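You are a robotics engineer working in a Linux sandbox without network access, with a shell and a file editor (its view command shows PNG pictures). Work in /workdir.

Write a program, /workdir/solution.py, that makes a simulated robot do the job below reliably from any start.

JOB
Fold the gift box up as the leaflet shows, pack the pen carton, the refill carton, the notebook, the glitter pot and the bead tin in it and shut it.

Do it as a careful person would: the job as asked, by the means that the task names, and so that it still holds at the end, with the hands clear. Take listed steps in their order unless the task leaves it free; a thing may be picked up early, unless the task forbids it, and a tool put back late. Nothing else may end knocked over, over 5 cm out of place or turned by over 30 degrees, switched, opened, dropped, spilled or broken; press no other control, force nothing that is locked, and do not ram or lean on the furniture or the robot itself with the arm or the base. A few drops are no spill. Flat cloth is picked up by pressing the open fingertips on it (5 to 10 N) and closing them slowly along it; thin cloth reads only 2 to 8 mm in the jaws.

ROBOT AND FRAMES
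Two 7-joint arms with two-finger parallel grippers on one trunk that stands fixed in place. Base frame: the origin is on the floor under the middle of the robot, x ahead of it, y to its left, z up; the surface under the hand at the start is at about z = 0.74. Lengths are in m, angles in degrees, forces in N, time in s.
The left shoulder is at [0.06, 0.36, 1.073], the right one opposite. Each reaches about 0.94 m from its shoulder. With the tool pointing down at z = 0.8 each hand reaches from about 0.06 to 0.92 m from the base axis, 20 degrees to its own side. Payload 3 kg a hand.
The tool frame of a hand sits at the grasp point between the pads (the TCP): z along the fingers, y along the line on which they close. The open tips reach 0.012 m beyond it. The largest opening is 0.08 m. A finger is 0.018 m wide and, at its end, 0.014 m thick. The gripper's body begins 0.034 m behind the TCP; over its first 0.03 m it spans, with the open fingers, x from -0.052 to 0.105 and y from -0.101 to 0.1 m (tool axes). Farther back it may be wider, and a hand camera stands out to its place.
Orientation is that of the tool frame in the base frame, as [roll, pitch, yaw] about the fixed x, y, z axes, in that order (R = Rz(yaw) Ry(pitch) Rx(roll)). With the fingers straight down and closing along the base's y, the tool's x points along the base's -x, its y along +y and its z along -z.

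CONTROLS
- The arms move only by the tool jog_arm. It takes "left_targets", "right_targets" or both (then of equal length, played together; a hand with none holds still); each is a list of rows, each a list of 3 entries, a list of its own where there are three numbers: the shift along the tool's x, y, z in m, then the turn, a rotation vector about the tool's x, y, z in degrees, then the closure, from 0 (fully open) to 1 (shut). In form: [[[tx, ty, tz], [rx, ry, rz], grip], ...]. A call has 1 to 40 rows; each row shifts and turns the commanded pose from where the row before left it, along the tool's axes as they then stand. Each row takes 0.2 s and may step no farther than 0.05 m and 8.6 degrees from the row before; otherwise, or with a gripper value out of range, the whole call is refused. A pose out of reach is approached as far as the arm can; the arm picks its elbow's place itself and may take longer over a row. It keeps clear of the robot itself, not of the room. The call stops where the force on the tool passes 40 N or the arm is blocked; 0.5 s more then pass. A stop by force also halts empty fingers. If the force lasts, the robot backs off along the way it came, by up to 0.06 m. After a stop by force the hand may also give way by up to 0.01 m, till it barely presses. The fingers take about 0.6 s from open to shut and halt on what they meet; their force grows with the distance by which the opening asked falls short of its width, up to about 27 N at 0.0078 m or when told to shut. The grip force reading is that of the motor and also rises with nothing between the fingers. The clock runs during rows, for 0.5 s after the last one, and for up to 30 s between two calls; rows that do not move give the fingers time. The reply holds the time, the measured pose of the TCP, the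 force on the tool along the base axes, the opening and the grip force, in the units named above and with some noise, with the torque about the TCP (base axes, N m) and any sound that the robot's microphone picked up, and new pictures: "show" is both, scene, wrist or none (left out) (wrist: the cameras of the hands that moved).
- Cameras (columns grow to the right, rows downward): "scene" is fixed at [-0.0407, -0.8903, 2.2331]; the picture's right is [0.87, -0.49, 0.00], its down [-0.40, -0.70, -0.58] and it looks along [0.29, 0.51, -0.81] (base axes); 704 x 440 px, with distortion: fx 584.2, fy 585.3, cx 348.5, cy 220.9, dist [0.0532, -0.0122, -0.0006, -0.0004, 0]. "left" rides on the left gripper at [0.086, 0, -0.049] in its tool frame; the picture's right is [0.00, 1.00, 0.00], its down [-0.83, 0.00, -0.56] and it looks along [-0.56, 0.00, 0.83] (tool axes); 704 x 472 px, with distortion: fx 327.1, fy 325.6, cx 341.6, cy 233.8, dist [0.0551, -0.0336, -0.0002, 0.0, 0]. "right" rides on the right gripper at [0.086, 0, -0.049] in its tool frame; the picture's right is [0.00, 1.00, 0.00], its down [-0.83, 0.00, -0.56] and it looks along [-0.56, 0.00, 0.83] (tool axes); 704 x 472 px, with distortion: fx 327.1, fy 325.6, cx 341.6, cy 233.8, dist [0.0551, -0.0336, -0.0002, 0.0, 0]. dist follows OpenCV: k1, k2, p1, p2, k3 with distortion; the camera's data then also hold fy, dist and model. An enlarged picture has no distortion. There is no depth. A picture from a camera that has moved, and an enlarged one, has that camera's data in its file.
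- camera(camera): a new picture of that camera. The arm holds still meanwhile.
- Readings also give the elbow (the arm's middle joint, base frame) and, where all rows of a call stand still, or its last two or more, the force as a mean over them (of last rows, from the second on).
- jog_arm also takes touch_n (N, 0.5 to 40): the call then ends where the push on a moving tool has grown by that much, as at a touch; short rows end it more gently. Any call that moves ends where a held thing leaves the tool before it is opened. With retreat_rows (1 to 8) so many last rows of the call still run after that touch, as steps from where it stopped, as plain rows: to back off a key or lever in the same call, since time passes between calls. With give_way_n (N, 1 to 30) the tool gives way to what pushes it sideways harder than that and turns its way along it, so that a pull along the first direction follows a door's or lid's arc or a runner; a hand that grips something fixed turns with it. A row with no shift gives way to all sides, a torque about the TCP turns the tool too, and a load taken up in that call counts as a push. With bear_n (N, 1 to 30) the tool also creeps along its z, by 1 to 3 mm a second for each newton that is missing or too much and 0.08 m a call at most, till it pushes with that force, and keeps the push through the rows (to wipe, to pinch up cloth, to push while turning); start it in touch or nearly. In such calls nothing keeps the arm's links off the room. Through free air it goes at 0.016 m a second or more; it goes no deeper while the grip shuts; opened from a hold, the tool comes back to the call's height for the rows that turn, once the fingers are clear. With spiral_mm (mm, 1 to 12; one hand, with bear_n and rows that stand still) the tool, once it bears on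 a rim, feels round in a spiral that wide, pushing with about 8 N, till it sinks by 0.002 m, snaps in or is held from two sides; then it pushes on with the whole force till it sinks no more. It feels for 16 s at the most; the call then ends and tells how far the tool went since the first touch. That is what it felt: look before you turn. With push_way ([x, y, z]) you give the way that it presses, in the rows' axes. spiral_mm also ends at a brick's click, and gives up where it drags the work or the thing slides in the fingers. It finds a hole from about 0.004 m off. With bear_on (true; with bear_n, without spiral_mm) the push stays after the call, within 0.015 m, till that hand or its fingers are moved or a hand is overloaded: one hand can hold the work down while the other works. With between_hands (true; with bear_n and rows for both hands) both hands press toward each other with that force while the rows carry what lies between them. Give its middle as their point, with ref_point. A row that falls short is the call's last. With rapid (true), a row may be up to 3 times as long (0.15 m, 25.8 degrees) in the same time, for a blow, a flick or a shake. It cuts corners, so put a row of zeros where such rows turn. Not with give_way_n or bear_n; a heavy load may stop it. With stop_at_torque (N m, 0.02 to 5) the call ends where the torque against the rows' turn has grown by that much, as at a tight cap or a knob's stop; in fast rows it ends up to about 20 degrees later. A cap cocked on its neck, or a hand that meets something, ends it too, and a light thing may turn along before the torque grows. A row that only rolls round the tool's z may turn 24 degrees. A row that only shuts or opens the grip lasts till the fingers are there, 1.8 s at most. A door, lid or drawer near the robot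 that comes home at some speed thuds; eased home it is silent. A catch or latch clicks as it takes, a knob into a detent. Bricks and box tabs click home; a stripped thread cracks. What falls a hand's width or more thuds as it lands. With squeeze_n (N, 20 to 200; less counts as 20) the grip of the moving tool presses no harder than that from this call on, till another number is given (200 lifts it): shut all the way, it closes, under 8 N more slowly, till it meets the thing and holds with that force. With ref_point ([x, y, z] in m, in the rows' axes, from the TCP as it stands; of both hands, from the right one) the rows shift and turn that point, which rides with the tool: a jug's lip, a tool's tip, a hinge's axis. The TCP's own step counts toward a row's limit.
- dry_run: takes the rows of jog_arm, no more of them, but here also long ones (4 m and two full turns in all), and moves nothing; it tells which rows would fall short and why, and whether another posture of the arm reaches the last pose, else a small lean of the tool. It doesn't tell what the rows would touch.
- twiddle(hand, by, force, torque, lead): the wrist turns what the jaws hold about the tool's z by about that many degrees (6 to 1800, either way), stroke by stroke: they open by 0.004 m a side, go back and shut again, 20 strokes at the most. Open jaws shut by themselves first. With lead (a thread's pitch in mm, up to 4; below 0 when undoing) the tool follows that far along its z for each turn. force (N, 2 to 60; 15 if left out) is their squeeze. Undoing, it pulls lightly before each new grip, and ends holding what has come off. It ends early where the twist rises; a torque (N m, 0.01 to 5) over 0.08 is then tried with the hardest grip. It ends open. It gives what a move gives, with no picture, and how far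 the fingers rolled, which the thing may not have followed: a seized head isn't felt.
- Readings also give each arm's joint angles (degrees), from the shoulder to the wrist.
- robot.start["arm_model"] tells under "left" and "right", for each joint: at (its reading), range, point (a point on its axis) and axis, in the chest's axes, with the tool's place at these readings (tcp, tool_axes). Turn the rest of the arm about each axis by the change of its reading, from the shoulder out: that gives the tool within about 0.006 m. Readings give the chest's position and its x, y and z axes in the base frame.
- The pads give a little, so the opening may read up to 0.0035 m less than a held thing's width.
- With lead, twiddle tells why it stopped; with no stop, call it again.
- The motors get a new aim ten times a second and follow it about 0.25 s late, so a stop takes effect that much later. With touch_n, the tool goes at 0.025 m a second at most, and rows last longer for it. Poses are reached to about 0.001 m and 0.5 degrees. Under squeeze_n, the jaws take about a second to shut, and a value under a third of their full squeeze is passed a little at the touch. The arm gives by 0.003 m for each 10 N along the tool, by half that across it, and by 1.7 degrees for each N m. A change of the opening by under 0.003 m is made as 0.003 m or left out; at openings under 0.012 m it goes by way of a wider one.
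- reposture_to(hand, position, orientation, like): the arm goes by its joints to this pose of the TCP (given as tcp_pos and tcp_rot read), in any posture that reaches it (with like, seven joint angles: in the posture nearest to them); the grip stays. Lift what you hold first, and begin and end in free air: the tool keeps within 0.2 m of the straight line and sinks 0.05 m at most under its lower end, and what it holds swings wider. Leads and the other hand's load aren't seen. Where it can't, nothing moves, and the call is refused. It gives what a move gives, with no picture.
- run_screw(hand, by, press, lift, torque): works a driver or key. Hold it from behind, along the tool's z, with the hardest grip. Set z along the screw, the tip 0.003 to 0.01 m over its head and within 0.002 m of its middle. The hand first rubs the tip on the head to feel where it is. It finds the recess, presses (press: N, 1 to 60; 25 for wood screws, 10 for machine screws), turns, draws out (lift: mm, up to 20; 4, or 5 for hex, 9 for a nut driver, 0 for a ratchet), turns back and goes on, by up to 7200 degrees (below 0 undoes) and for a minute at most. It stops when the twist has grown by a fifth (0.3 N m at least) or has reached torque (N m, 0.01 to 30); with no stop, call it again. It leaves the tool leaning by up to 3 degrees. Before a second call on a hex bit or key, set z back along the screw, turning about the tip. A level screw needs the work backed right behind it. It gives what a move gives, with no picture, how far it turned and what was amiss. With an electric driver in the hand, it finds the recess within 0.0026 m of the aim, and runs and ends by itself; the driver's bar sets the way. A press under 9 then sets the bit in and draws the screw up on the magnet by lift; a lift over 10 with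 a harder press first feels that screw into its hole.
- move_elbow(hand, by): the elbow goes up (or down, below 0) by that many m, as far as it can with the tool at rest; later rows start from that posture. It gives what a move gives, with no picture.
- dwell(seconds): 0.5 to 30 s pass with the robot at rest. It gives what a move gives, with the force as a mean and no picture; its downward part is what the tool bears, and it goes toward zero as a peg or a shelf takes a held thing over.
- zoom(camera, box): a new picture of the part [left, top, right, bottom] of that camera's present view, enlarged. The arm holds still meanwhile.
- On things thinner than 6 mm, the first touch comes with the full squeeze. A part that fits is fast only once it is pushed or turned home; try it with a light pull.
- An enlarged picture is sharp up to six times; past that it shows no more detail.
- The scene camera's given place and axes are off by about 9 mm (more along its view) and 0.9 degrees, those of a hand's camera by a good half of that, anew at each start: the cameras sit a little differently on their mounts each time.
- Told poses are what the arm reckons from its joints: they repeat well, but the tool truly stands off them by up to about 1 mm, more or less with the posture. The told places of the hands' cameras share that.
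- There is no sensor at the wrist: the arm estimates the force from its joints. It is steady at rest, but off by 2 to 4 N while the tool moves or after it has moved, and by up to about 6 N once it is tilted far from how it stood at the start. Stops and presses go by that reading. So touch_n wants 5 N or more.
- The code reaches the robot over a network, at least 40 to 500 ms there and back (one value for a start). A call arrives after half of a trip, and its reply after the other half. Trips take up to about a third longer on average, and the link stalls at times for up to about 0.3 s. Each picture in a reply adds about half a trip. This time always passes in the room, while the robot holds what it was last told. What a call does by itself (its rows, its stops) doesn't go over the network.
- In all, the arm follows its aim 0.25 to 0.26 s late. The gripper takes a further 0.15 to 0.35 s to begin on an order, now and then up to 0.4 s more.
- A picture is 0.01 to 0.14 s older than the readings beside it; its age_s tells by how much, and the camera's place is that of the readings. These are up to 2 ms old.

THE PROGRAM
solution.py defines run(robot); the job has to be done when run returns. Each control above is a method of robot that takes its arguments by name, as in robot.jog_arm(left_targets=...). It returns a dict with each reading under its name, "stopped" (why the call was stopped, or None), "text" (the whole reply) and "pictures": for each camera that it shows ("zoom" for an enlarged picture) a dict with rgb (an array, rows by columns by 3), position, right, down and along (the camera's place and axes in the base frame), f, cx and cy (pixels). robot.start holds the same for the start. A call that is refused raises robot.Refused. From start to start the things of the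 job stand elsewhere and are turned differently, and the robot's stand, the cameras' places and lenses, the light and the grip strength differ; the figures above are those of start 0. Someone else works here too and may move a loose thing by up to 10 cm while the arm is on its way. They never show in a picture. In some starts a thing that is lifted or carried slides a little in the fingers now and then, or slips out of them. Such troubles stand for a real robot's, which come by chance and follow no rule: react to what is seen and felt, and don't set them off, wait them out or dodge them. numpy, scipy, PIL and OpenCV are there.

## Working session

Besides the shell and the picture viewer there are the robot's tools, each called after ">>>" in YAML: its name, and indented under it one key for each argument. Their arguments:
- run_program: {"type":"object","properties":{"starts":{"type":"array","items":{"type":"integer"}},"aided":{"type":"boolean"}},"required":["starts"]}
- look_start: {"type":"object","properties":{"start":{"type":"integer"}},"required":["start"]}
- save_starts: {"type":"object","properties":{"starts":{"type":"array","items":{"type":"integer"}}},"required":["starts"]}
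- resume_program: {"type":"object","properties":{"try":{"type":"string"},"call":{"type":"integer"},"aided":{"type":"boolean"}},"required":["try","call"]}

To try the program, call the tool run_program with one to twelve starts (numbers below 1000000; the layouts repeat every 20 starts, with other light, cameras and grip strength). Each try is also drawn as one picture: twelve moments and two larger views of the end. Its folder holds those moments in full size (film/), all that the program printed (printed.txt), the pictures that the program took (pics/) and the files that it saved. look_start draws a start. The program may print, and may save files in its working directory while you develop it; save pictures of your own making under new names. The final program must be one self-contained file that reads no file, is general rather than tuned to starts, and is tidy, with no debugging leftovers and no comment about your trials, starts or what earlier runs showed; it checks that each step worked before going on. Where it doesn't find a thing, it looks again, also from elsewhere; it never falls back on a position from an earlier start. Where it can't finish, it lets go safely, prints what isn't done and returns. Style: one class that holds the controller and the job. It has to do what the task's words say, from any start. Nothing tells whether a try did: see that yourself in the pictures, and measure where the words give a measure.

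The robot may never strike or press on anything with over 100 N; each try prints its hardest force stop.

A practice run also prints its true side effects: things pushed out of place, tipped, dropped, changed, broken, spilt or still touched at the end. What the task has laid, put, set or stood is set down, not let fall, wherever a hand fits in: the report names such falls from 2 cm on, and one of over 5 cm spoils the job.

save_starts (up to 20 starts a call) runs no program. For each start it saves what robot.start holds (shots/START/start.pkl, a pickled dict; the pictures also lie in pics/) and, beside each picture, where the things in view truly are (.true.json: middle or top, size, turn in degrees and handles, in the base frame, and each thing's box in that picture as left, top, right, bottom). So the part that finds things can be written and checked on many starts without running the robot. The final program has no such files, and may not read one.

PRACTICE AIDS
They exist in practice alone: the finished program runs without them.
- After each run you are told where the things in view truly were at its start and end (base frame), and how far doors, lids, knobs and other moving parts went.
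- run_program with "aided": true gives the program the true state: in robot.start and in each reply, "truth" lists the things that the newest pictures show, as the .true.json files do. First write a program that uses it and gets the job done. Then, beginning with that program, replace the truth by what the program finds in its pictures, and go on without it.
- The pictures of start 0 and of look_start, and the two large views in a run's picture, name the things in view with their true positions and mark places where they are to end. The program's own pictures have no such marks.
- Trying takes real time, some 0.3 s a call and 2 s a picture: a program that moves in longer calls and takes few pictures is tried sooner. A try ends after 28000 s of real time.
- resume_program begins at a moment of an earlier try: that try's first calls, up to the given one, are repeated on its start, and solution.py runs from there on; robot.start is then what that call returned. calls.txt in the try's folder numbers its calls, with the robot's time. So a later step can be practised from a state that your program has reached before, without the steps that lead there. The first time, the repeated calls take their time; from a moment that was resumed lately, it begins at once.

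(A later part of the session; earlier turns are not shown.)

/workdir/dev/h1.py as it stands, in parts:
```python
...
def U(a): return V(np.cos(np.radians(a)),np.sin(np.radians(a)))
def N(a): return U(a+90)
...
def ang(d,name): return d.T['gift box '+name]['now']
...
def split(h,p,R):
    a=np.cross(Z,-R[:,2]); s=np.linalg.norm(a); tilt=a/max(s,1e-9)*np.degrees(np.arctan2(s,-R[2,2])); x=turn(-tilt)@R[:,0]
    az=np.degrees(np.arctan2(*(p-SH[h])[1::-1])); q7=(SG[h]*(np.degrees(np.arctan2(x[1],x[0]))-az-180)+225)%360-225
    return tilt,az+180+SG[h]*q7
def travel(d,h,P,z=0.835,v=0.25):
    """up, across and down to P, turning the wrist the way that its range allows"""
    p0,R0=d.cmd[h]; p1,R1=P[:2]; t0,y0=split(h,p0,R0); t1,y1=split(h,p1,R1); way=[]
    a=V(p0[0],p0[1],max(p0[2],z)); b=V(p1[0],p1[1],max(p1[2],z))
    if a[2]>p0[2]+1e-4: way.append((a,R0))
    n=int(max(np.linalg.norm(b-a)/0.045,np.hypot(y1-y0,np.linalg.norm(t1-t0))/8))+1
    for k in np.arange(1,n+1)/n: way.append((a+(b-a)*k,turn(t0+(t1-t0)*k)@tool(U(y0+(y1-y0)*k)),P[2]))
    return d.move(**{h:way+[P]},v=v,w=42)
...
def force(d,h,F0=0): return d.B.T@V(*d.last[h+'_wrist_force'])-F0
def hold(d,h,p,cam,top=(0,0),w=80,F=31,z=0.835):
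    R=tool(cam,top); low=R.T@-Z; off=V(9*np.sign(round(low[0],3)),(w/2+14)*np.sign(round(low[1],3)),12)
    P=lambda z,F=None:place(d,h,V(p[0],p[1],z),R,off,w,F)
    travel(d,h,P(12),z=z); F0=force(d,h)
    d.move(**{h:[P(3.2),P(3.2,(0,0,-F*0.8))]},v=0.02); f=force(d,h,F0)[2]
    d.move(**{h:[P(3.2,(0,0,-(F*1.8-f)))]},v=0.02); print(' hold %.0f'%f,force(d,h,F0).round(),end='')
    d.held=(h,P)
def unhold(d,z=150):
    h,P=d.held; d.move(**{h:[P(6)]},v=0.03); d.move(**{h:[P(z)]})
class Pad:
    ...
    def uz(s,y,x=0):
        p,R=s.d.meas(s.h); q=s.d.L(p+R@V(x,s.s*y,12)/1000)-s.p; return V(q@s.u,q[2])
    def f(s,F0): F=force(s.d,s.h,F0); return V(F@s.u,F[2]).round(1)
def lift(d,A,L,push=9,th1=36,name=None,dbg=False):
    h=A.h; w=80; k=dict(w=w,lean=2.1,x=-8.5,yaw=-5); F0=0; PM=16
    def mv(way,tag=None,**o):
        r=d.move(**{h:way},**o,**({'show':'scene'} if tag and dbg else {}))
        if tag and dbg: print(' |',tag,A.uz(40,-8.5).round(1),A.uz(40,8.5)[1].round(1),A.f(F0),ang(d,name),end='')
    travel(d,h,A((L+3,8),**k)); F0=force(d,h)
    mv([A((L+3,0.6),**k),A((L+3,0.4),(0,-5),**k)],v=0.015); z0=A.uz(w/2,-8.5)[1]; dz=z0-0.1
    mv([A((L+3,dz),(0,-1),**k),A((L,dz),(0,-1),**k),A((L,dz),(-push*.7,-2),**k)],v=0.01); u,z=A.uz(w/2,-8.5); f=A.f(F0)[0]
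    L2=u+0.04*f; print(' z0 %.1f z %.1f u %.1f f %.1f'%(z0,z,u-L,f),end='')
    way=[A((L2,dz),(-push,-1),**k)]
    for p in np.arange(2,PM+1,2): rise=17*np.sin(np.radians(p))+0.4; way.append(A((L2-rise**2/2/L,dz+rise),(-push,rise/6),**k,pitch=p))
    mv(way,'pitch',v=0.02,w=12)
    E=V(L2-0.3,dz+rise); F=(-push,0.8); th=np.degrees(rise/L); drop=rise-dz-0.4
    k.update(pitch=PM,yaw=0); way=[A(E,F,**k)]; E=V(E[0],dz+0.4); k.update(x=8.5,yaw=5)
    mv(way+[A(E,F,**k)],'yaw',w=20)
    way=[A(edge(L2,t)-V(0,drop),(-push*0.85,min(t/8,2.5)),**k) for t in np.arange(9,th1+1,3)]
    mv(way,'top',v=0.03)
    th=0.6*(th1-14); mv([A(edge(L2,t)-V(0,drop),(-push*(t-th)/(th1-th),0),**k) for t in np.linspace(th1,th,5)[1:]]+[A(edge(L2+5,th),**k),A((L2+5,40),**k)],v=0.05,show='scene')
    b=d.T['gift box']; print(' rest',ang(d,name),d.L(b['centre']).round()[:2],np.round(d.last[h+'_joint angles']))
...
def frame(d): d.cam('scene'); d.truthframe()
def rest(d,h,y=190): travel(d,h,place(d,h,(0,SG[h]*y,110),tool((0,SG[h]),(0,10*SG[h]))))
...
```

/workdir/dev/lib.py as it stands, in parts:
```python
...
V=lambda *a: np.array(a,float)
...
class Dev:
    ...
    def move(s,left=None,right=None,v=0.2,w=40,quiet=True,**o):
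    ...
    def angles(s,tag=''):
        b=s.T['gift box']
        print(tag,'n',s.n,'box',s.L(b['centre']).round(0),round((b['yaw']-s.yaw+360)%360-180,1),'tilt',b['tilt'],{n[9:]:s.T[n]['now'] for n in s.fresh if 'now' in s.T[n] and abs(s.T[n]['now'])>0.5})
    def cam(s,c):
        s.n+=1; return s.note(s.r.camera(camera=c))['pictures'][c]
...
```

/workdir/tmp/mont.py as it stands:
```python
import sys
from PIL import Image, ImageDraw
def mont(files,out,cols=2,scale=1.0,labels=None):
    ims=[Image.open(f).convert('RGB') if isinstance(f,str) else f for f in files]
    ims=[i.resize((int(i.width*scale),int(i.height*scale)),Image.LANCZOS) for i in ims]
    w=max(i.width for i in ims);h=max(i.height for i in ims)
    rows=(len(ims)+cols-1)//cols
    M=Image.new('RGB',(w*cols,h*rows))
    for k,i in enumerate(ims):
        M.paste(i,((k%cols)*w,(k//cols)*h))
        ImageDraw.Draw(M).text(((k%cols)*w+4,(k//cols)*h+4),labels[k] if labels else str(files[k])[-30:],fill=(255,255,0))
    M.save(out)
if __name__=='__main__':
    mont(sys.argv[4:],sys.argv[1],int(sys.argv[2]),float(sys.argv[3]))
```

View /workdir/runs/048_start8/film.png

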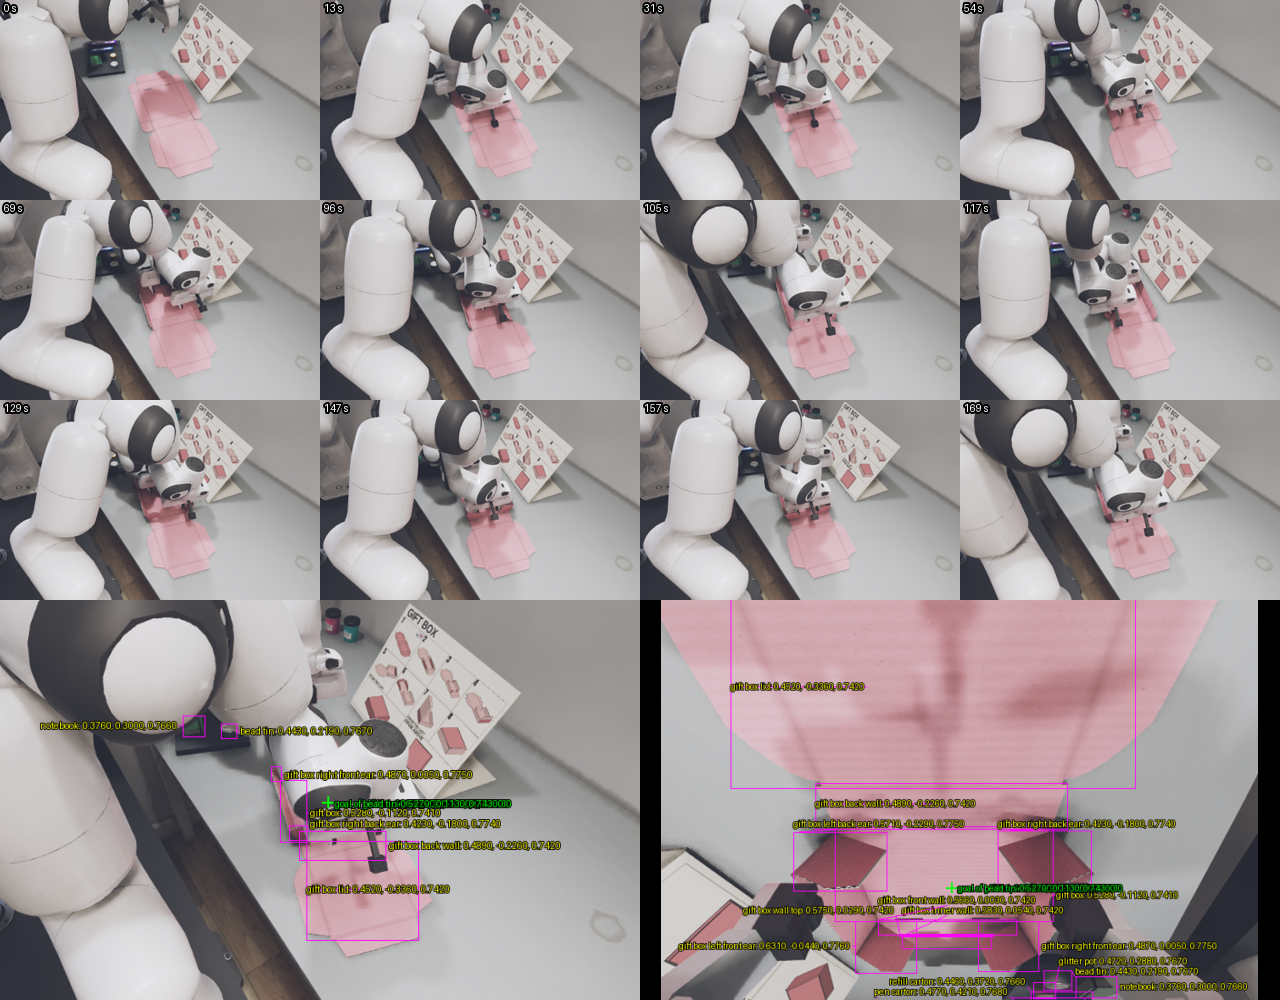

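```bash
cd /workdir; cat > dev/h2.py <<'EOF'
FW=('front wall','wall top','inner wall','right side','left side','right front ear','left front ear')
def fw(d): return [ang(d,n) if 'gift box '+n in d.fresh else None for n in FW]
def snd(r): return [l for l in r['text'].split('\n') if not l.startswith(('left_','right_','chest','time_s','truth','pictures')) and ('sound' in l or 'click' in l or 'hear' in l)]
def chain(t1,rho,r):
    """point on the outer face of the inner wall, r from its crease"""
    return V(0,1.45)+48.2*U(t1)+6.5*U(t1+rho/2)+r*U(t1+rho)-1.45*N(t1+rho)
def roll(d,h,cam,th0,dbg=True):
    A=Pad(d,h,(0,96.5),(0,1),cam); w=40; F0=0
    C=lambda uz,F=None:A(uz,F,w=w,y=-(w/2+14))
    def mv(way,tag,**o):
        r=d.move(**{h:way},show='both' if dbg else 'none',**o)
        print(' |',tag,fw(d),A.uz(0).round(1),A.f(F0),d.last[h+'_width'],snd(r)); return r
    E=chain(th0,0,45.3); travel(d,h,C((E[0]+9,E[1]-12)),z=0.80); F0=force(d,h)
    mv([C(chain(t,(t-th0)/5,45.3)+V(3,-12)) for t in np.arange(th0,56,6)],'a',v=0.08)
    mv([C(chain(*q),-3*V(1,0)) for q in((62,12,29),(70,15,27),(80,20,25),(90,25,24),(100,32,24))],'b',v=0.08)
    mv([C(chain(*q),(-2,-3)) for q in((99,45,26),(97,60,29))],'c',v=0.06)
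    mv([C(chain(*q),(0,-5)) for q in((95,72,33),(93,86,35))],'d',v=0.06)
    M=lambda u,z,w,F=None:A((u,z),F,w=w,y=0)
    mv([M(-7,42,w,(0,-5))],'e',v=0.04)
    mv([M(-7,28,w,(0,-5))],'f',v=0.04)
    mv([M(-5,14,w,(0,-3))],'g',v=0.04)
    mv([M(-4,14,30),M(-3.5,14,22),M(-3.25,14,16)]+[M(-3.25,14,16)]*2,'h')
    mv([M(-3.25,14,4)]*4,'i')
    mv([M(-3.25,14,30)]*3,'j')
    mv([M(-3.25,70,30)],'k')
EOF
python - <<'EOF'
import re
s=open('/workdir/dev/h1.py').read()
s=s.replace("for t in np.arange(9,th1+1,3)]","for t in np.arange(430/L,th1+1,3)]")
open('/workdir/dev/h1.py','w').write(s)
EOF
cat dev/h1.py dev/h2.py - <<'EOF' | sh dev/mk.sh
def main(robot):
    d=Dev(robot,(0.528,-0.112,-19)); frame(d)
    hold(d,'right',(0,-76),(0,-1),(0,-19),w=50)
    for k in range(4):
        A=Pad(d,'left',(0,96.5),(0,1),(-1,0))
        lift(d,A,100,6,th1=57,name='front wall',dbg=True); d.cam('left'); print(fw(d))
        if ang(d,'front wall')>6: break
    else: return
    print('n',d.n)
    roll(d,'left',(-1,0),ang(d,'front wall'))
    rest(d,'left'); unhold(d,70); rest(d,'right'); d.cam('left'); d.angles()
EOF
```

```text
(no output)
```

>>> resume_program:
  try: "048_start8"
  call: 96
  aided: true

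```text
start 8: the program ran to its end; ended at 245 s after 36 calls; force stops 1, the hardest at 40 N; side effects: gift box is still touched; gift box left back ear is still touched; picture: runs/049_start8/film.png
truly, at the start (base frame, m): gift box middle [0.529, -0.111, 0.741], turned 164.0 degrees; pen carton middle [0.477, 0.421, 0.768], turned -24.0 degrees; gift box inside top [0.529, -0.113, 0.743], turned 164.0 degrees; refill carton middle [0.446, 0.372, 0.766], turned -22.0 degrees; notebook middle [0.376, 0.3, 0.766], turned -18.0 degrees; glitter pot middle [0.472, 0.288, 0.767], turned -22.0 degrees; bead tin middle [0.443, 0.219, 0.767], turned -22.0 degrees; order board middle [0.437, 0.324, 0.749], turned -22.0 degrees; gift box front wall middle [0.563, 0.005, 0.741], turned to -0.0 degrees (shut 90.0, open 0.0); gift box wall top middle [0.571, 0.031, 0.741], turned to -0.0 degrees (shut 90.0, open 0.0); gift box inner wall middle [0.579, 0.057, 0.741], turned to 0.0 degrees (shut 90.0, open 0.0); gift box left front ear middle [0.675, -0.026, 0.741], turned to -0.0 degrees (shut 90.0, open 0.0); gift box right front ear middle [0.453, 0.039, 0.741], turned to -0.0 degrees (shut 90.0, open 0.0); gift box leaflet middle [0.829, -0.057, 0.873], turned -102.0 degrees; gift box left side middle [0.64, -0.144, 0.741], turned to 0.0 degrees (shut 90.0, open 0.0); gift box right side middle [0.418, -0.078, 0.741], turned to 0.0 degrees (shut 90.0, open 0.0)
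truly, at the end (base frame, m): gift box middle [0.54, -0.117, 0.741], turned 164.0 degrees; gift box inside top [0.539, -0.118, 0.743], turned 164.0 degrees; bead tin middle [0.443, 0.219, 0.767], turned -22.0 degrees; gift box inner wall middle [0.589, 0.051, 0.743], turned to 1.1 degrees (shut 90.0, open 0.0); gift box back wall middle [0.506, -0.233, 0.742], turned to 0.3 degrees (shut 90.0, open 0.0); gift box wall top middle [0.581, 0.026, 0.742], turned to 1.1 degrees (shut 90.0, open 0.0); gift box front wall middle [0.574, -0.001, 0.742], turned to 0.5 degrees (shut 90.0, open 0.0); gift box right back ear middle [0.431, -0.195, 0.774], turned to 62.8 degrees (shut 90.0, open 0.0); gift box left back ear middle [0.575, -0.236, 0.766], turned to 64.5 degrees (shut 90.0, open 0.0); gift box right front ear middle [0.492, -0.001, 0.777], turned to 81.6 degrees (shut 90.0, open 0.0); gift box left front ear middle [0.627, -0.041, 0.766], turned to 82.1 degrees (shut 90.0, open 0.0); gift box right side middle [0.441, -0.088, 0.763], turned to 61.0 degrees (shut 90.0, open 0.0); gift box left side middle [0.628, -0.142, 0.766], turned to 89.1 degrees (shut 90.0, open 0.0); gift box lid middle [0.473, -0.343, 0.742], turned to -0.4 degrees (shut 90.0, open 0.0); gift box right lid wing middle [0.371, -0.317, 0.742], turned to 0.0 degrees (shut 90.0, open 0.0); gift box left lid wing middle [0.574, -0.376, 0.742], turned to 0.0 degrees (shut 90.0, open 0.0)
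truly, parts that move: gift box front wall turns from 90 (shut) to 0 (open) degrees: -0 at the start, -0.1 to 2.4 on the way, 0.5 at the end; gift box wall top turns from 90 (shut) to 0 (open) degrees: -0 at the start, -0 to 1.7 on the way, 1.1 at the end; gift box inner wall turns from 90 (shut) to 0 (open) degrees: 0 at the start, 0 to 1.3 on the way, 1.1 at the end; gift box left front ear turns from 90 (shut) to 0 (open) degrees: -0 at the start, -1.9 to 159.1 on the way, 82.1 at the end; gift box right front ear turns from 90 (shut) to 0 (open) degrees: -0 at the start, -3.7 to 157.7 on the way, 81.6 at the end; gift box left side turns from 90 (shut) to 0 (open) degrees: 0 at the start, 0 to 135.7 on the way, 89.1 at the end; gift box right side turns from 90 (shut) to 0 (open) degrees: 0 at the start, 0 to 136.7 on the way, 61 at the end; gift box lid turns from 90 (shut) to 0 (open) degrees: 0 at the start, -0.4 to 0 on the way, -0.4 at the end
  call 2 stopped in row 5 (right hand):  at 40 N 
 hold 32 [-9. -1. 30.] z0 1.0 z 1.0 u 1.1 f 6.4 | pitch [99.1  6.9] 2.1 [ 2.7 -1.6] 2.4 | yaw [101.2   6.3] 1.5 [1.8 1.3] 1.0 | top [59.3 86.1] 81.3 [1.6 1.4] 1.0 rest 1.0 [11. -1.] [ 35.  34.  -4. 124.  -6.   7.  23.]
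[1.0, 0.8, 0.5, 61.0, 81.5, 81.6, 82.1]
 z0 0.9 z 1.0 u 0.6 f 3.8 | pitch [99.3  6.5] 1.7 [ 2.5 -0.8] 0.9 | yaw [100.1   5.8] 1.0 [2.2 0.9] 0.4 | top [58.5 84.9] 80.1 [-0.3  0.9] 0.6 rest 0.6 [13. -1.] [ 37.  34.  -6. 124.  -1.   6.  19.]
[0.6, 1.0, 0.8, 61.0, 83.9, 81.6, 82.1]
 z0 1.0 z 0.8 u 1.3 f 4.8 | pitch [100.   6.] 1.2 [1.5 1.6] 0.5 | yaw [100.7   5.9] 1.2 [0.6 1.6] -0.0 | top [59.4 86. ] 81.2 [0.1 1.5] -0.0 rest -0.0 [13. -1.] [ 39.  34.  -7. 124.   4.   6.  16.]
[-0.0, 0.6, 0.8, 61.0, 88.0, 81.6, 82.1]
 z0 1.0 z 0.9 u 1.1 f 5.7 | pitch [100.2   6.3] 1.6 [ 3.2 -1.5] 1.7 | yaw [100.8   5.7] 1.0 [ 1.9 -0.2] 0.5 | top [59.4 85.2] 80.5 [-0.1 -0.8] 0.5 rest 0.5 [13. -1.] [ 41.  34.  -8. 124.   8.   7.  13.]
[0.5, 1.1, 1.1, 61.0, 89.1, 81.6, 82.1]
```

View /workdir/runs/049_start8/film.png

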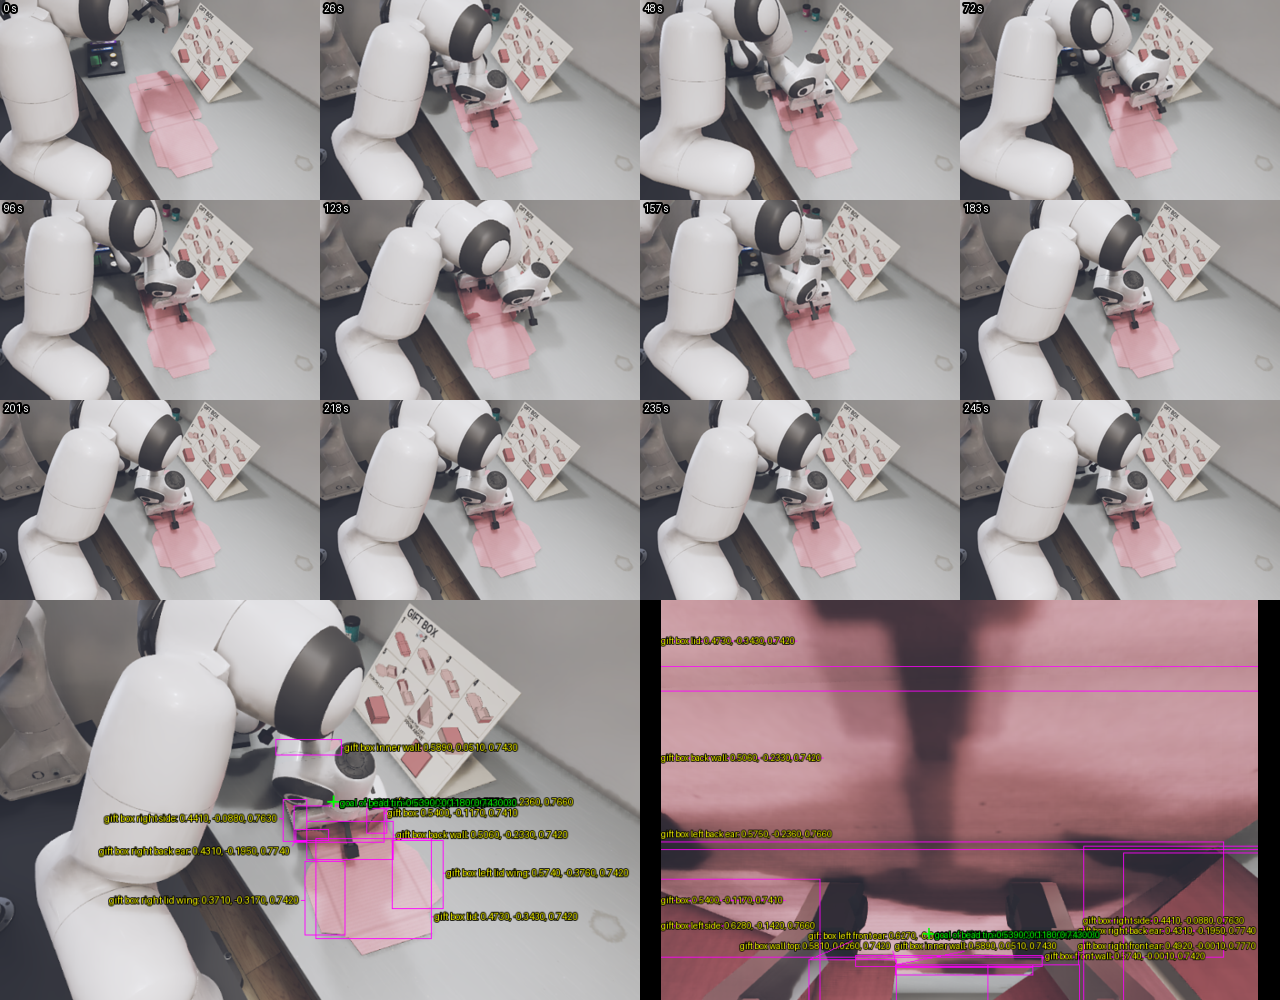

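```bash
cd /workdir; cat dev/h1.py dev/h2.py - <<'EOF' | sh dev/mk.sh
def main(robot):
    d=Dev(robot,(0.528,-0.112,-19)); frame(d)
    hold(d,'right',(0,-53),(0,-1),(0,-6),w=50)
    for k in range(4):
        A=Pad(d,'left',(0,96.5),(0,1),(-1,0))
        lift(d,A,100,11,th1=57,name='front wall',dbg=True); d.cam('left'); print(fw(d))
        if ang(d,'front wall')>6: break
    else: return
    print('n',d.n)
    roll(d,'left',(-1,0),ang(d,'front wall'))
    rest(d,'left'); unhold(d,70); rest(d,'right'); d.cam('left'); d.angles()
EOF
```

```text
(no output)
```

>>> resume_program:
  try: "048_start8"
  call: 96
  aided: true

```text
start 8: the program ran to its end; ended at 219 s after 29 calls; force stops 5, the hardest at 49 N; side effects: none; picture: runs/050_start8/film.png
truly, at the start (base frame, m): gift box middle [0.529, -0.111, 0.741], turned 164.0 degrees; pen carton middle [0.477, 0.421, 0.768], turned -24.0 degrees; gift box inside top [0.529, -0.113, 0.743], turned 164.0 degrees; refill carton middle [0.446, 0.372, 0.766], turned -22.0 degrees; notebook middle [0.376, 0.3, 0.766], turned -18.0 degrees; glitter pot middle [0.472, 0.288, 0.767], turned -22.0 degrees; bead tin middle [0.443, 0.219, 0.767], turned -22.0 degrees; order board middle [0.437, 0.324, 0.749], turned -22.0 degrees; gift box front wall middle [0.563, 0.005, 0.741], turned to -0.0 degrees (shut 90.0, open 0.0); gift box wall top middle [0.571, 0.031, 0.741], turned to -0.0 degrees (shut 90.0, open 0.0); gift box inner wall middle [0.579, 0.057, 0.741], turned to 0.0 degrees (shut 90.0, open 0.0); gift box left front ear middle [0.675, -0.026, 0.741], turned to -0.0 degrees (shut 90.0, open 0.0); gift box right front ear middle [0.453, 0.039, 0.741], turned to -0.0 degrees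 (shut 90.0, open 0.0); gift box leaflet middle [0.829, -0.057, 0.873], turned -102.0 degrees; gift box left side middle [0.64, -0.144, 0.741], turned to 0.0 degrees (shut 90.0, open 0.0); gift box right side middle [0.418, -0.078, 0.741], turned to 0.0 degrees (shut 90.0, open 0.0)
truly, at the end (base frame, m): gift box middle [0.531, -0.119, 0.741], turned 160.0 degrees; pen carton middle [0.477, 0.421, 0.768], turned -24.0 degrees; gift box inside top [0.53, -0.121, 0.743], turned 160.0 degrees; refill carton middle [0.446, 0.372, 0.766], turned -22.0 degrees; notebook middle [0.376, 0.3, 0.766], turned -18.0 degrees; glitter pot middle [0.472, 0.288, 0.767], turned -22.0 degrees; bead tin middle [0.443, 0.219, 0.767], turned -22.0 degrees; gift box wall top middle [0.57, -0.01, 0.787], turned to 57.2 degrees (shut 90.0, open 0.0); gift box inner wall middle [0.565, -0.023, 0.81], turned to 1.5 degrees (shut 90.0, open 0.0); gift box front wall middle [0.567, -0.018, 0.763], turned to 62.9 degrees (shut 90.0, open 0.0); gift box right front ear middle [0.488, -0.004, 0.777], turned to 89.3 degrees (shut 90.0, open 0.0); gift box lid middle [0.45, -0.341, 0.741], turned to -0.0 degrees (shut 90.0, open 0.0); gift box left front ear middle [0.637, -0.058, 0.777], turned to 88.8 degrees (shut 90.0, open 0.0); gift box back wall middle [0.49, -0.233, 0.741], turned to 0.0 degrees (shut 90.0, open 0.0); gift box left back ear middle [0.574, -0.239, 0.776], turned to 81.0 degrees (shut 90.0, open 0.0); gift box right back ear middle [0.421, -0.184, 0.776], turned to 80.5 degrees (shut 90.0, open 0.0)
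truly, parts that move: gift box front wall turns from 90 (shut) to 0 (open) degrees: -0 at the start, -0 to 110.6 on the way, 62.9 at the end; gift box wall top turns from 90 (shut) to 0 (open) degrees: -0 at the start, -0 to 92.7 on the way, 57.2 at the end; gift box inner wall turns from 90 (shut) to 0 (open) degrees: 0 at the start, 0 to 12.5 on the way, 1.5 at the end; gift box left front ear turns from 90 (shut) to 0 (open) degrees: -0 at the start, -0 to 156.6 on the way, 88.8 at the end; gift box right front ear turns from 90 (shut) to 0 (open) degrees: -0 at the start, -0 to 156.6 on the way, 89.3 at the end; gift box left side turns from 90 (shut) to 0 (open) degrees: 0 at the start, 0 to 63.4 on the way, 58.3 at the end; gift box right side turns from 90 (shut) to 0 (open) degrees: 0 at the start, 0 to 65.2 on the way, 58.6 at the end; gift box lid turns from 90 (shut) to 0 (open) degrees: -0.1 at the start, -0.1 to -0 on the way, -0 at the end
 hold 26 [-0.  3. 30.] z0 0.9 z 1.2 u 0.6 f 4.5 | pitch [99.7  6.4] 1.7 [ 5.4 -0.6] 2.1 | yaw [100.7   6.3] 1.5 [ 8.4 -0.6] 0.5 | top [56.3 85.9] 81.1 [1.6 0.5] 46.6 rest 19.9 [-1. -1.] [ 35.  33.  -4. 124.  -6.   6.  23.]
[19.9, 1.3, 1.3, 65.2, None, 81.7, 82.1]
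n 12
 | a [45.1, 10.0, 9.0, 65.2, 63.4, None, 82.1] [91.3 77.5] [5.8 4.2] 0.0389 []
 | b [103.0, 11.5, 8.8, 63.7, None, 128.1, 126.3] [ 7.6 75. ] [ 4.  -0.3] 0.0393 []
 | c [109.1, 16.9, 12.0, 62.2, None, 148.2, 145.9] [-3.1 69. ] [0.9 5.9] 0.0398 []
 | d [108.3, 43.9, 12.5, 60.3, None, 142.1, 141.8] [-9.9 57.6] [-1.9  5.7] 0.0405 []
 | e [108.2, 53.7, 12.1, 60.3, None, 148.7, 148.5] [-10.5  51.6] [ 0.1 20. ] 0.041 []
  call 19 stopped in row 2 (left hand):  at 44 N 
 | f [110.3, 54.3, 7.4, 60.0, None, 148.9, 148.8] [-14.3  50.2] [1.1 4.4] 0.0398 []
  call 20 stopped in row 5 (left hand):  at 49 N 
 | g [110.6, 57.0, 5.7, 59.6, None, 150.1, 150.1] [-15.1  48.5] [-0.6  3.6] 0.04 []
  call 21 stopped in row 2 (left hand):  at 44 N 
 | h [99.9, 72.9, 4.4, 59.3, None, 149.1, 149.2] [-13.1  50.8] [0.7 5.4] 0.0225 []
  call 22 stopped in row 2 (left hand):  at 49 N 
 | i [95.9, 90.6, 2.5, 59.3, None, 156.6, 156.6] [-14.5  47.1] [1.5 3.2] 0.0316 []
  call 23 stopped in row 2 (left hand):  at 49 N 
 | j [87.0, 92.7, 4.9, 58.8, None, 151.4, 151.2] [-12.8  47.4] [-0.   3.3] 0.0421 []
 | k [74.8, 87.8, 4.3, 58.6, None, 131.1, 131.0] [-6.8 58.8] [-0.8  3.3] 0.0302 []
 n 29 box [ 5. -6.  1.] -1.0 tilt 0 {'wall top': 57.2, 'inner wall': 1.5, 'front wall': 62.9, 'right front ear': 89.3, 'left front ear': 88.8, 'left back ear': 81.0, 'right back ear': 80.5}
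```

```bash
cd /workdir; ls runs/050_start8/pics | grep png | tr '\n' ' '; python tmp/mont.py tmp/m.png 3 0.62 $(ls runs/050_start8/pics/*left.png | head -9)
```

```text
123_zoom.png 124_scene.png 132_scene.png 133_scene.png 134_scene.png 135_scene.png 136_left.png 138_left.png 138_scene.png 139_left.png 139_scene.png 140_left.png 140_scene.png 141_left.png 141_scene.png 142_left.png 142_scene.png 143_left.png 143_scene.png 144_left.png 144_scene.png 145_left.png 145_scene.png 146_left.png 146_scene.png 147_left.png 147_scene.png 148_left.png 148_scene.png 153_left.png 
```

View /workdir/tmp/m.png

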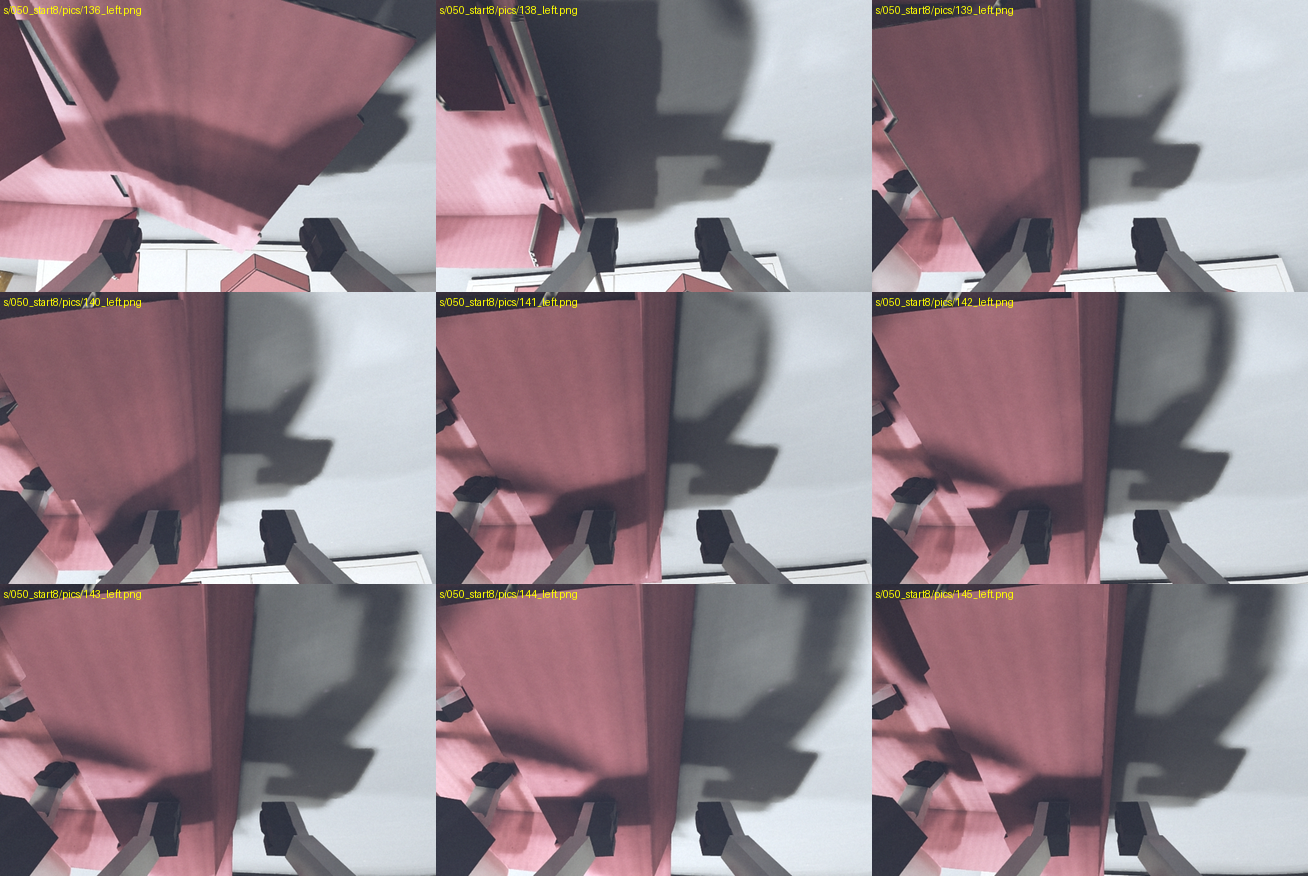

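```bash
cd /workdir; for f in runs/0[0-4]*/printed.txt; do n=$(grep -c -i "ear" $f); [ $n -gt 0 ] && echo "$f $n $(grep -i 'ear' $f | tail -1 | cut -c1-260)"; done | tail -22; ls dev
```

```text
runs/003_start3/printed.txt 5 gift box right back ear [-114.9107 -121.678     1.    ] [-115.7439  -94.6169    1.    ] [array([-110.8311, -141.3594,    1.    ])]
runs/005_start10/printed.txt 1 bear n 4 t 14.1 l tip [45.2 18.7  3.1] F [-4.   2.4 14.7] w 0.0798 r tip [-165.3  -30.    15.2] F [ 1.1 -0.3 -1.3] w 0.0
runs/006_start10/printed.txt 1 bear n 3 t 8.0 l tip [-30.3 109.5   3.3] F [-2.1  4.4 12. ] w 0.08 r tip [-106.5  -40.1   13.5] F [ 0.6 -0.4 -0.6] w 0.08
runs/007_start10/printed.txt 1 bear A [-131.2  -40.5    1.6] F [-4.6 -1.2 -0.1] FL [ 3.   2.4 11.7] 0.0 [0.583, -0.2, 0.741]
runs/008_start10/printed.txt 2   call 4 stopped: stopped in row 2 (left hand): the arm was blocked (arm near the other arm); the commanded pose is now the measured one
runs/011_start16/printed.txt 1 {'stopped': None, 'text': 'left hand would fall short: row 11, 12, 13, 14, 15 (row 11: the arm would meet the other arm; short by 0.01 m and 0.0 degrees; no clear posture reaches the last pose from here; it does with the tool turned by [4.0, 29.0, -5.0] degree
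runs/036_start8/printed.txt 2   File "solution.py", line 250, in ear
runs/039_start8/printed.txt 1   call 13 stopped in row 1 (right hand): the arm was blocked (forearm on the oth
runs/042_start8/printed.txt 1 left hand would fall short: row 1 (row 1: the arm would meet the other arm; short by 0.175 m and 19.0 degrees; no clear posture reaches the last pose from here; it does with the tool turned by [15.0, -26.0, 0.0] degrees about the base axes)
runs/048_start8/printed.txt 6 ears n 96 box [1. 0. 1.] 0.0 tilt 0 {'left front ear': 82.2, 'right front ear': 81.7, 'right back ear': 80.7, 'left back ear': 81.2}
f1.py
f2.py
f3.py
f4.py
f5.py
f6.py
f7.py
g1.py
h1.py
h2.py
kin.py
lib.py
mk.sh
vis.py
```

```bash
cd /workdir; for r in 033 034 035 036 037 038; do for f in runs/${r}_*/printed.txt; do echo "== $f"; tail -6 $f | cut -c1-420; done; done 2>/dev/null | tail -50; tail -12 runs/037_start8/solution.py; tail -12 runs/038_start8/solution.py
```

```text
right lid wing 0.2 -> 24.8 [4. 0.] press w73.6 f0 F3,25 p-1.3 a0.3 | step w72.4 f4 F4,25 p-1.5 a0.4 | step w72.2 f9 F4,25 p-1.6 a0.3 | step w71.3 f13 F5,25 p-1.5 a0.6 | [26 w69.2] w69.4 f9 F5,27 p10.9 a23.9 | [53 w62.2] w62.4 f9 F5,29 p23.9 a51.3 | [54 w61.9] w62.3 f8 F7,30 p24.0 a51.6
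left lid wing 0.3 -> 25.9 [-1. -0.] press w74.1 f0 F9,26 p-1.4 a0.4 | step w73.8 f6 F9,26 p-1.4 a0.6 | step w73.6 f13 F9,26 p-1.4 a0.5 | [26 w71.4] w71.4 f13 F9,26 p11.3 a25.3 | [53 w64.4] w63.8 f11 F6,30 p24.0 a53.8 | [54 w64.3] w63.6 f11 F5,30 p24.4 a54.5
....................................................................................................................................................................................................................................................................................................................................................................................................................................
== runs/034_start10/printed.txt
lid flap 30.7 -> 96.8 [-0.  1.] press w73.5 f0 F3,19 p0.2 a32.2 | [170 w3.6] w8.1 f0 F9,26 p24.8 a168.3
  call 150 stopped in row 2 (right hand):  at 40 N 
right lid wing 0.3 -> 30.3 [ 4. -1.] press w73.5 f0 F2,25 p-1.4 a0.5 | [62 w60.9] w58.5 f7 F3,31 p28.8 a61.9
right lid wing 30.3 -> 94.8 [3. 0.] press w74.7 f2 F1,20 p0.2 a30.1 | [170 w4.8] w8.8 f0 F8,24 p25.4 a166.0
left lid wing 0.3 -> 29.5 [-2. -0.] press w74.4 f0 F8,25 p-1.4 a0.5 | [62 w61.6] w59.8 f2 F6,25 p27.9 a61.2
left lid wing 29.5 -> 98.4 [-3. -0.] press w73.2 f0 F5,20 p-0.2 a30.9 | [170 w3.3] w0.0 f17 F1,23 p0.0 a172.0
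== runs/034_start3/printed.txt
  call 368 stopped in row 6 (right hand):  at 40 N 
right lid wing 1.0 -> 29.5 [ 6. -0.] press w73.8 f0 F3,23 p-1.3 a1.3 | [62 w61.0] w58.2 f6 F6,28 p27.8 a61.0
right lid wing 29.5 -> 93.1 [ 9. -0.] press w73.6 f0 F5,19 p0.3 a29.2 | [170 w3.7] w8.3 f20 F9,25 p25.4 a162.8
left lid wing 0.6 -> 5.4 [-1.  0.] press w74.6 f1 F5,22 p-1.3 a0.1 | [62 w61.9] w57.3 f0 F-2,20 p27.4 a5.3
left lid wing 5.4 -> 30.3 [-5.  1.] press w74.2 f1 F5,23 p-1.3 a4.7 | [62 w61.8] w60.6 f7 F8,26 p25.6 a62.8
left lid wing 30.3 -> 93.5 [-5.  1.] press w74.1 f0 F1,17 p0.2 a30.1 | [170 w4.2] w8.0 f21 F10,22 p25.6 a163.5
== runs/035_start3/printed.txt
[-17  29  36 108 -22  50 -53]  call 87 stopped in row 30 (right hand):  at 40 N 
  call 88 stopped in row 2 (right hand):  at 40 N 
left side 25.3 -> 51.9 [-36.  -3.] press w73.9 f0 F5,16 p-0.6 a25.7 | [125 w23.5] w41.1 f2 F0,2 p30.1 a99.4 | [ 30  43 -21 111 -77  -3  12]
[-16  22  35 117 -18  45 -56]left side 51.9 -> 70.7 [-4. -0.] press w73.9 f0 F4,14 p7.6 a51.8 | [130 w28.9] w28.2 f1 F1,19 p29.0 a129.5 | [ 52  48 -43 120 -70 -17  14]
[-30   4  17 138  -2  37  -8]lid flap 0.0 -> 29.9 [1. 5.] step w73.4 f12 F5,23 p-1.2 a0.9 | [62 w61.0] w57.9 f6 F9,26 p28.6 a62.4 | [ 17  30 -27 134 -44  22  38]
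[-18   4   5 138  -1  37  -8]lid flap 29.9 -> 66.6 [1. 7.] press w74.6 f0 F2,16 p0.0 a29.9 | [130 w28.5] w26.9 f0 F3,20 p28.6 a123.0 | [ 31  35 -37 135 -26  19  29]
== runs/036_start8/printed.txt
    d.move(**{h:[P(pts[0],120),P(pts[0])]})
    ~~~~~~^^^^^^^^^^^^^^^^^^^^^^^^^^^^^^^^^
  File "solution.py", line 69, in move
    if e>0.02: raise RuntimeError(f'call {s.n} {h} off by {e:.3f} q {s.last[h+"_joint angles"]}')
               ^^^^^^^^^^^^^^^^^^^^^^^^^^^^^^^^^^^^^^^^^^^^^^^^^^^^^^^^^^^^^^^^^^^^^^^^^^^^^^^^^^
RuntimeError: call 56 right off by 0.131 q [6.0, 2.3, 24.8, 145.3, 0.0, 33.6, -43.3]
== runs/037_start10/printed.txt
  z0 0.9 B 4.1 | 1.0 1.3 u -0.6 [7.7 0.2] 0.0 [-0.1  0.4] 0.0 [ 2.1 -0.6] right side n 11 box [ 1. -1.  1.] 0.0 tilt 0 {}
  z0 0.9 B 4.1 | 1.1 1.3 u -0.1 [7.8 1.4] 0.0 [-0.9  0.4] 0.0 [-1.2  0.3] left side n 22 box [-2. -1.  1.] 0.0 tilt 0 {}
end n 25 box [-2. -1.  1.] 0.0 tilt 0 {}
== runs/037_start3/printed.txt
  z0 1.0 B 4.6 | 0.8 1.6 u -0.7 [7.3 0.7] 0.2 [ 0.3 -0.4] 0.2 [-0.3 -0.4] right side n 11 box [0. 0. 1.] 1.0 tilt 0 {}
  z0 0.6 B 4.0 | 0.9 1.7 u 0.0 [7.1 2.1] 0.2 [ 1.1 -1.8] 0.2 [ 0.8 -0.2] left side n 22 box [-2. -0.  1.] 0.0 tilt 0 {}
end n 25 box [-2. -0.  1.] 0.0 tilt 0 {}
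== runs/037_start8/printed.txt
  z0 1.0 B 4.5 | 1.2 0.9 u -0.3 [8.7 1.7] 0.0 [ 0.5 -0.7] 0.0 [0.  0.7] right side n 11 box [ 1. -1.  1.] 0.0 tilt 0 {}
  z0 1.0 B 4.4 | 1.2 0.9 u 0.2 [ 8.4 -0.2] 0.0 [-0.6 -1.7] 0.0 [-0.9 -0.3] left side n 22 box [-1. -0.  1.] -1.0 tilt 0 {}
end n 25 box [-1. -0.  1.] -1.0 tilt 0 {}
== runs/038_start8/printed.txt
  z0 1.1 B 4.6 | 1.0 0.9 u -0.2 [7.9 2.4] 
0.7 [47.2  1. ] [7.4 0.6] 0.2 | 1.4 [47.   2.2] [8.1 0.2] 1.5 | 2.1 [46.9  2.2] [7.8 0.5] 1.5 | 3 [46.6  3.4] [ 7.5 -0.6] 2.7 | 4 [46.4  4.1] [ 7.5 -0.8] 3.7 | 6 [46.4  5.9] [ 7.1 -2. ] 5.7 | 9 [46.1  7.5] [ 6.7 -1.9] 7.5 | 14 [42.5 12.9] [ 0.2 -0.2] 0.0 | 
  z0 1.0 B 4.2 | 1.0 1.2 u -0.8 [10.3  0.4] 
0.7 [46.4  1.2] [ 8.7 -2.2] 0.0 | 1.4 [46.1  2.1] [ 8.6 -2.9] 1.2 | 2.1 [46.  2.] [ 8.1 -3.2] 1.2 | 3 [45.7  2.9] [ 9.7 -3.9] 1.8 | 4 [45.6  3.3] [ 7.2 -4.2] 2.5 | 6 [45.5  4.7] [ 6.9 -4.6] 4.4 | 9 [44.9  7.5] [ 8.4 -5.8] 7.4 | 14 [44.5 10.6] [ 8.2 -5.8] 11.3 | 20 [40.  16.6] [-0.2 -2.5] 0.0 | 
  z0 0.7 B 3.9 | 0.8 0.7 u -0.8 [15.   2.9] 
0.7 [46.1  0.7] [13.9  0.4] 0.1 | 1.4 [45.8  1.4] [11.9 -1.6] 0.4 | 2.1 [45.5  1.6] [12.2 -2.1] 0.7 | 3 [45.4  1.6] [11.8 -2. ] 0.7 | 4 [45.1  2.9] [ 9.3 -1.6] 2.4 | 6 [45.   4.4] [ 8.9 -3. ] 4.0 | 9 [44.9  6.3] [ 9.4 -3.6] 6.4 | 14 [44.4  9. ] [10.8 -2.7] 10.0 | 
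    d.move(**{h:[P(pts[0],120),P(pts[0])]})
    d.move(**{h:[P(p) for p in pts[1:]]},v=0.08); nm=('left ' if sx>0 else 'right ')+('front' if sy>0 else 'back')+' ear'; a=ang(d,nm)
    d.move(**{h:[P(p) for p in pts[-2:6:-1]]+[P(pts[7],120)]},v=0.12)
    print(nm,a,'->',ang(d,nm))
def away(d,h):
    d.move(**{h:[(V(0.42,0.33 if h=='left' else -0.5,1.0),d.cmd[h][1])]},v=0.25)
def run(robot):
    d=Dev(robot); d.cam('scene')
    d.move(right=[d.pose((0,-120,220),upright((0,-1)))])
    for sx in(-1,1):
        hold(d,'left',(-25*sx,60),(0,1)); side(d,sx); unhold(d,60)
    d.snap('end')
    name='right side'; H=Hinge(d,'right',(91.5*sx,0),(sx,0),-sx,name); L=47.5; t=-70*sx
    for push in (9,13,17):
        d.truthframe(); H=Hinge(d,'right',(91.5*sx,0),(sx,0),-sx,name)
        A,dz,F0=liftoff(H,L,t,push)
        print()
        for th in (0.7,1.4,2.1,3,4,6,9,14,20):
            E=edge(L,th); d.move(right=[A(E[0],E[1]+dz,-push*U(th)+2.2*N(th)*min(1,th/3))],v=0.03,show='scene')
            print(th,H.uz(40).round(1),force(H,F0),ang(d,name),end=' | ')
            if ang(d,name)<th-3: break
        print()
        d.move(right=[A(L+4,E[1]+2),A(L+4,40)],v=0.05)
        if ang(d,name)>1: break
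```

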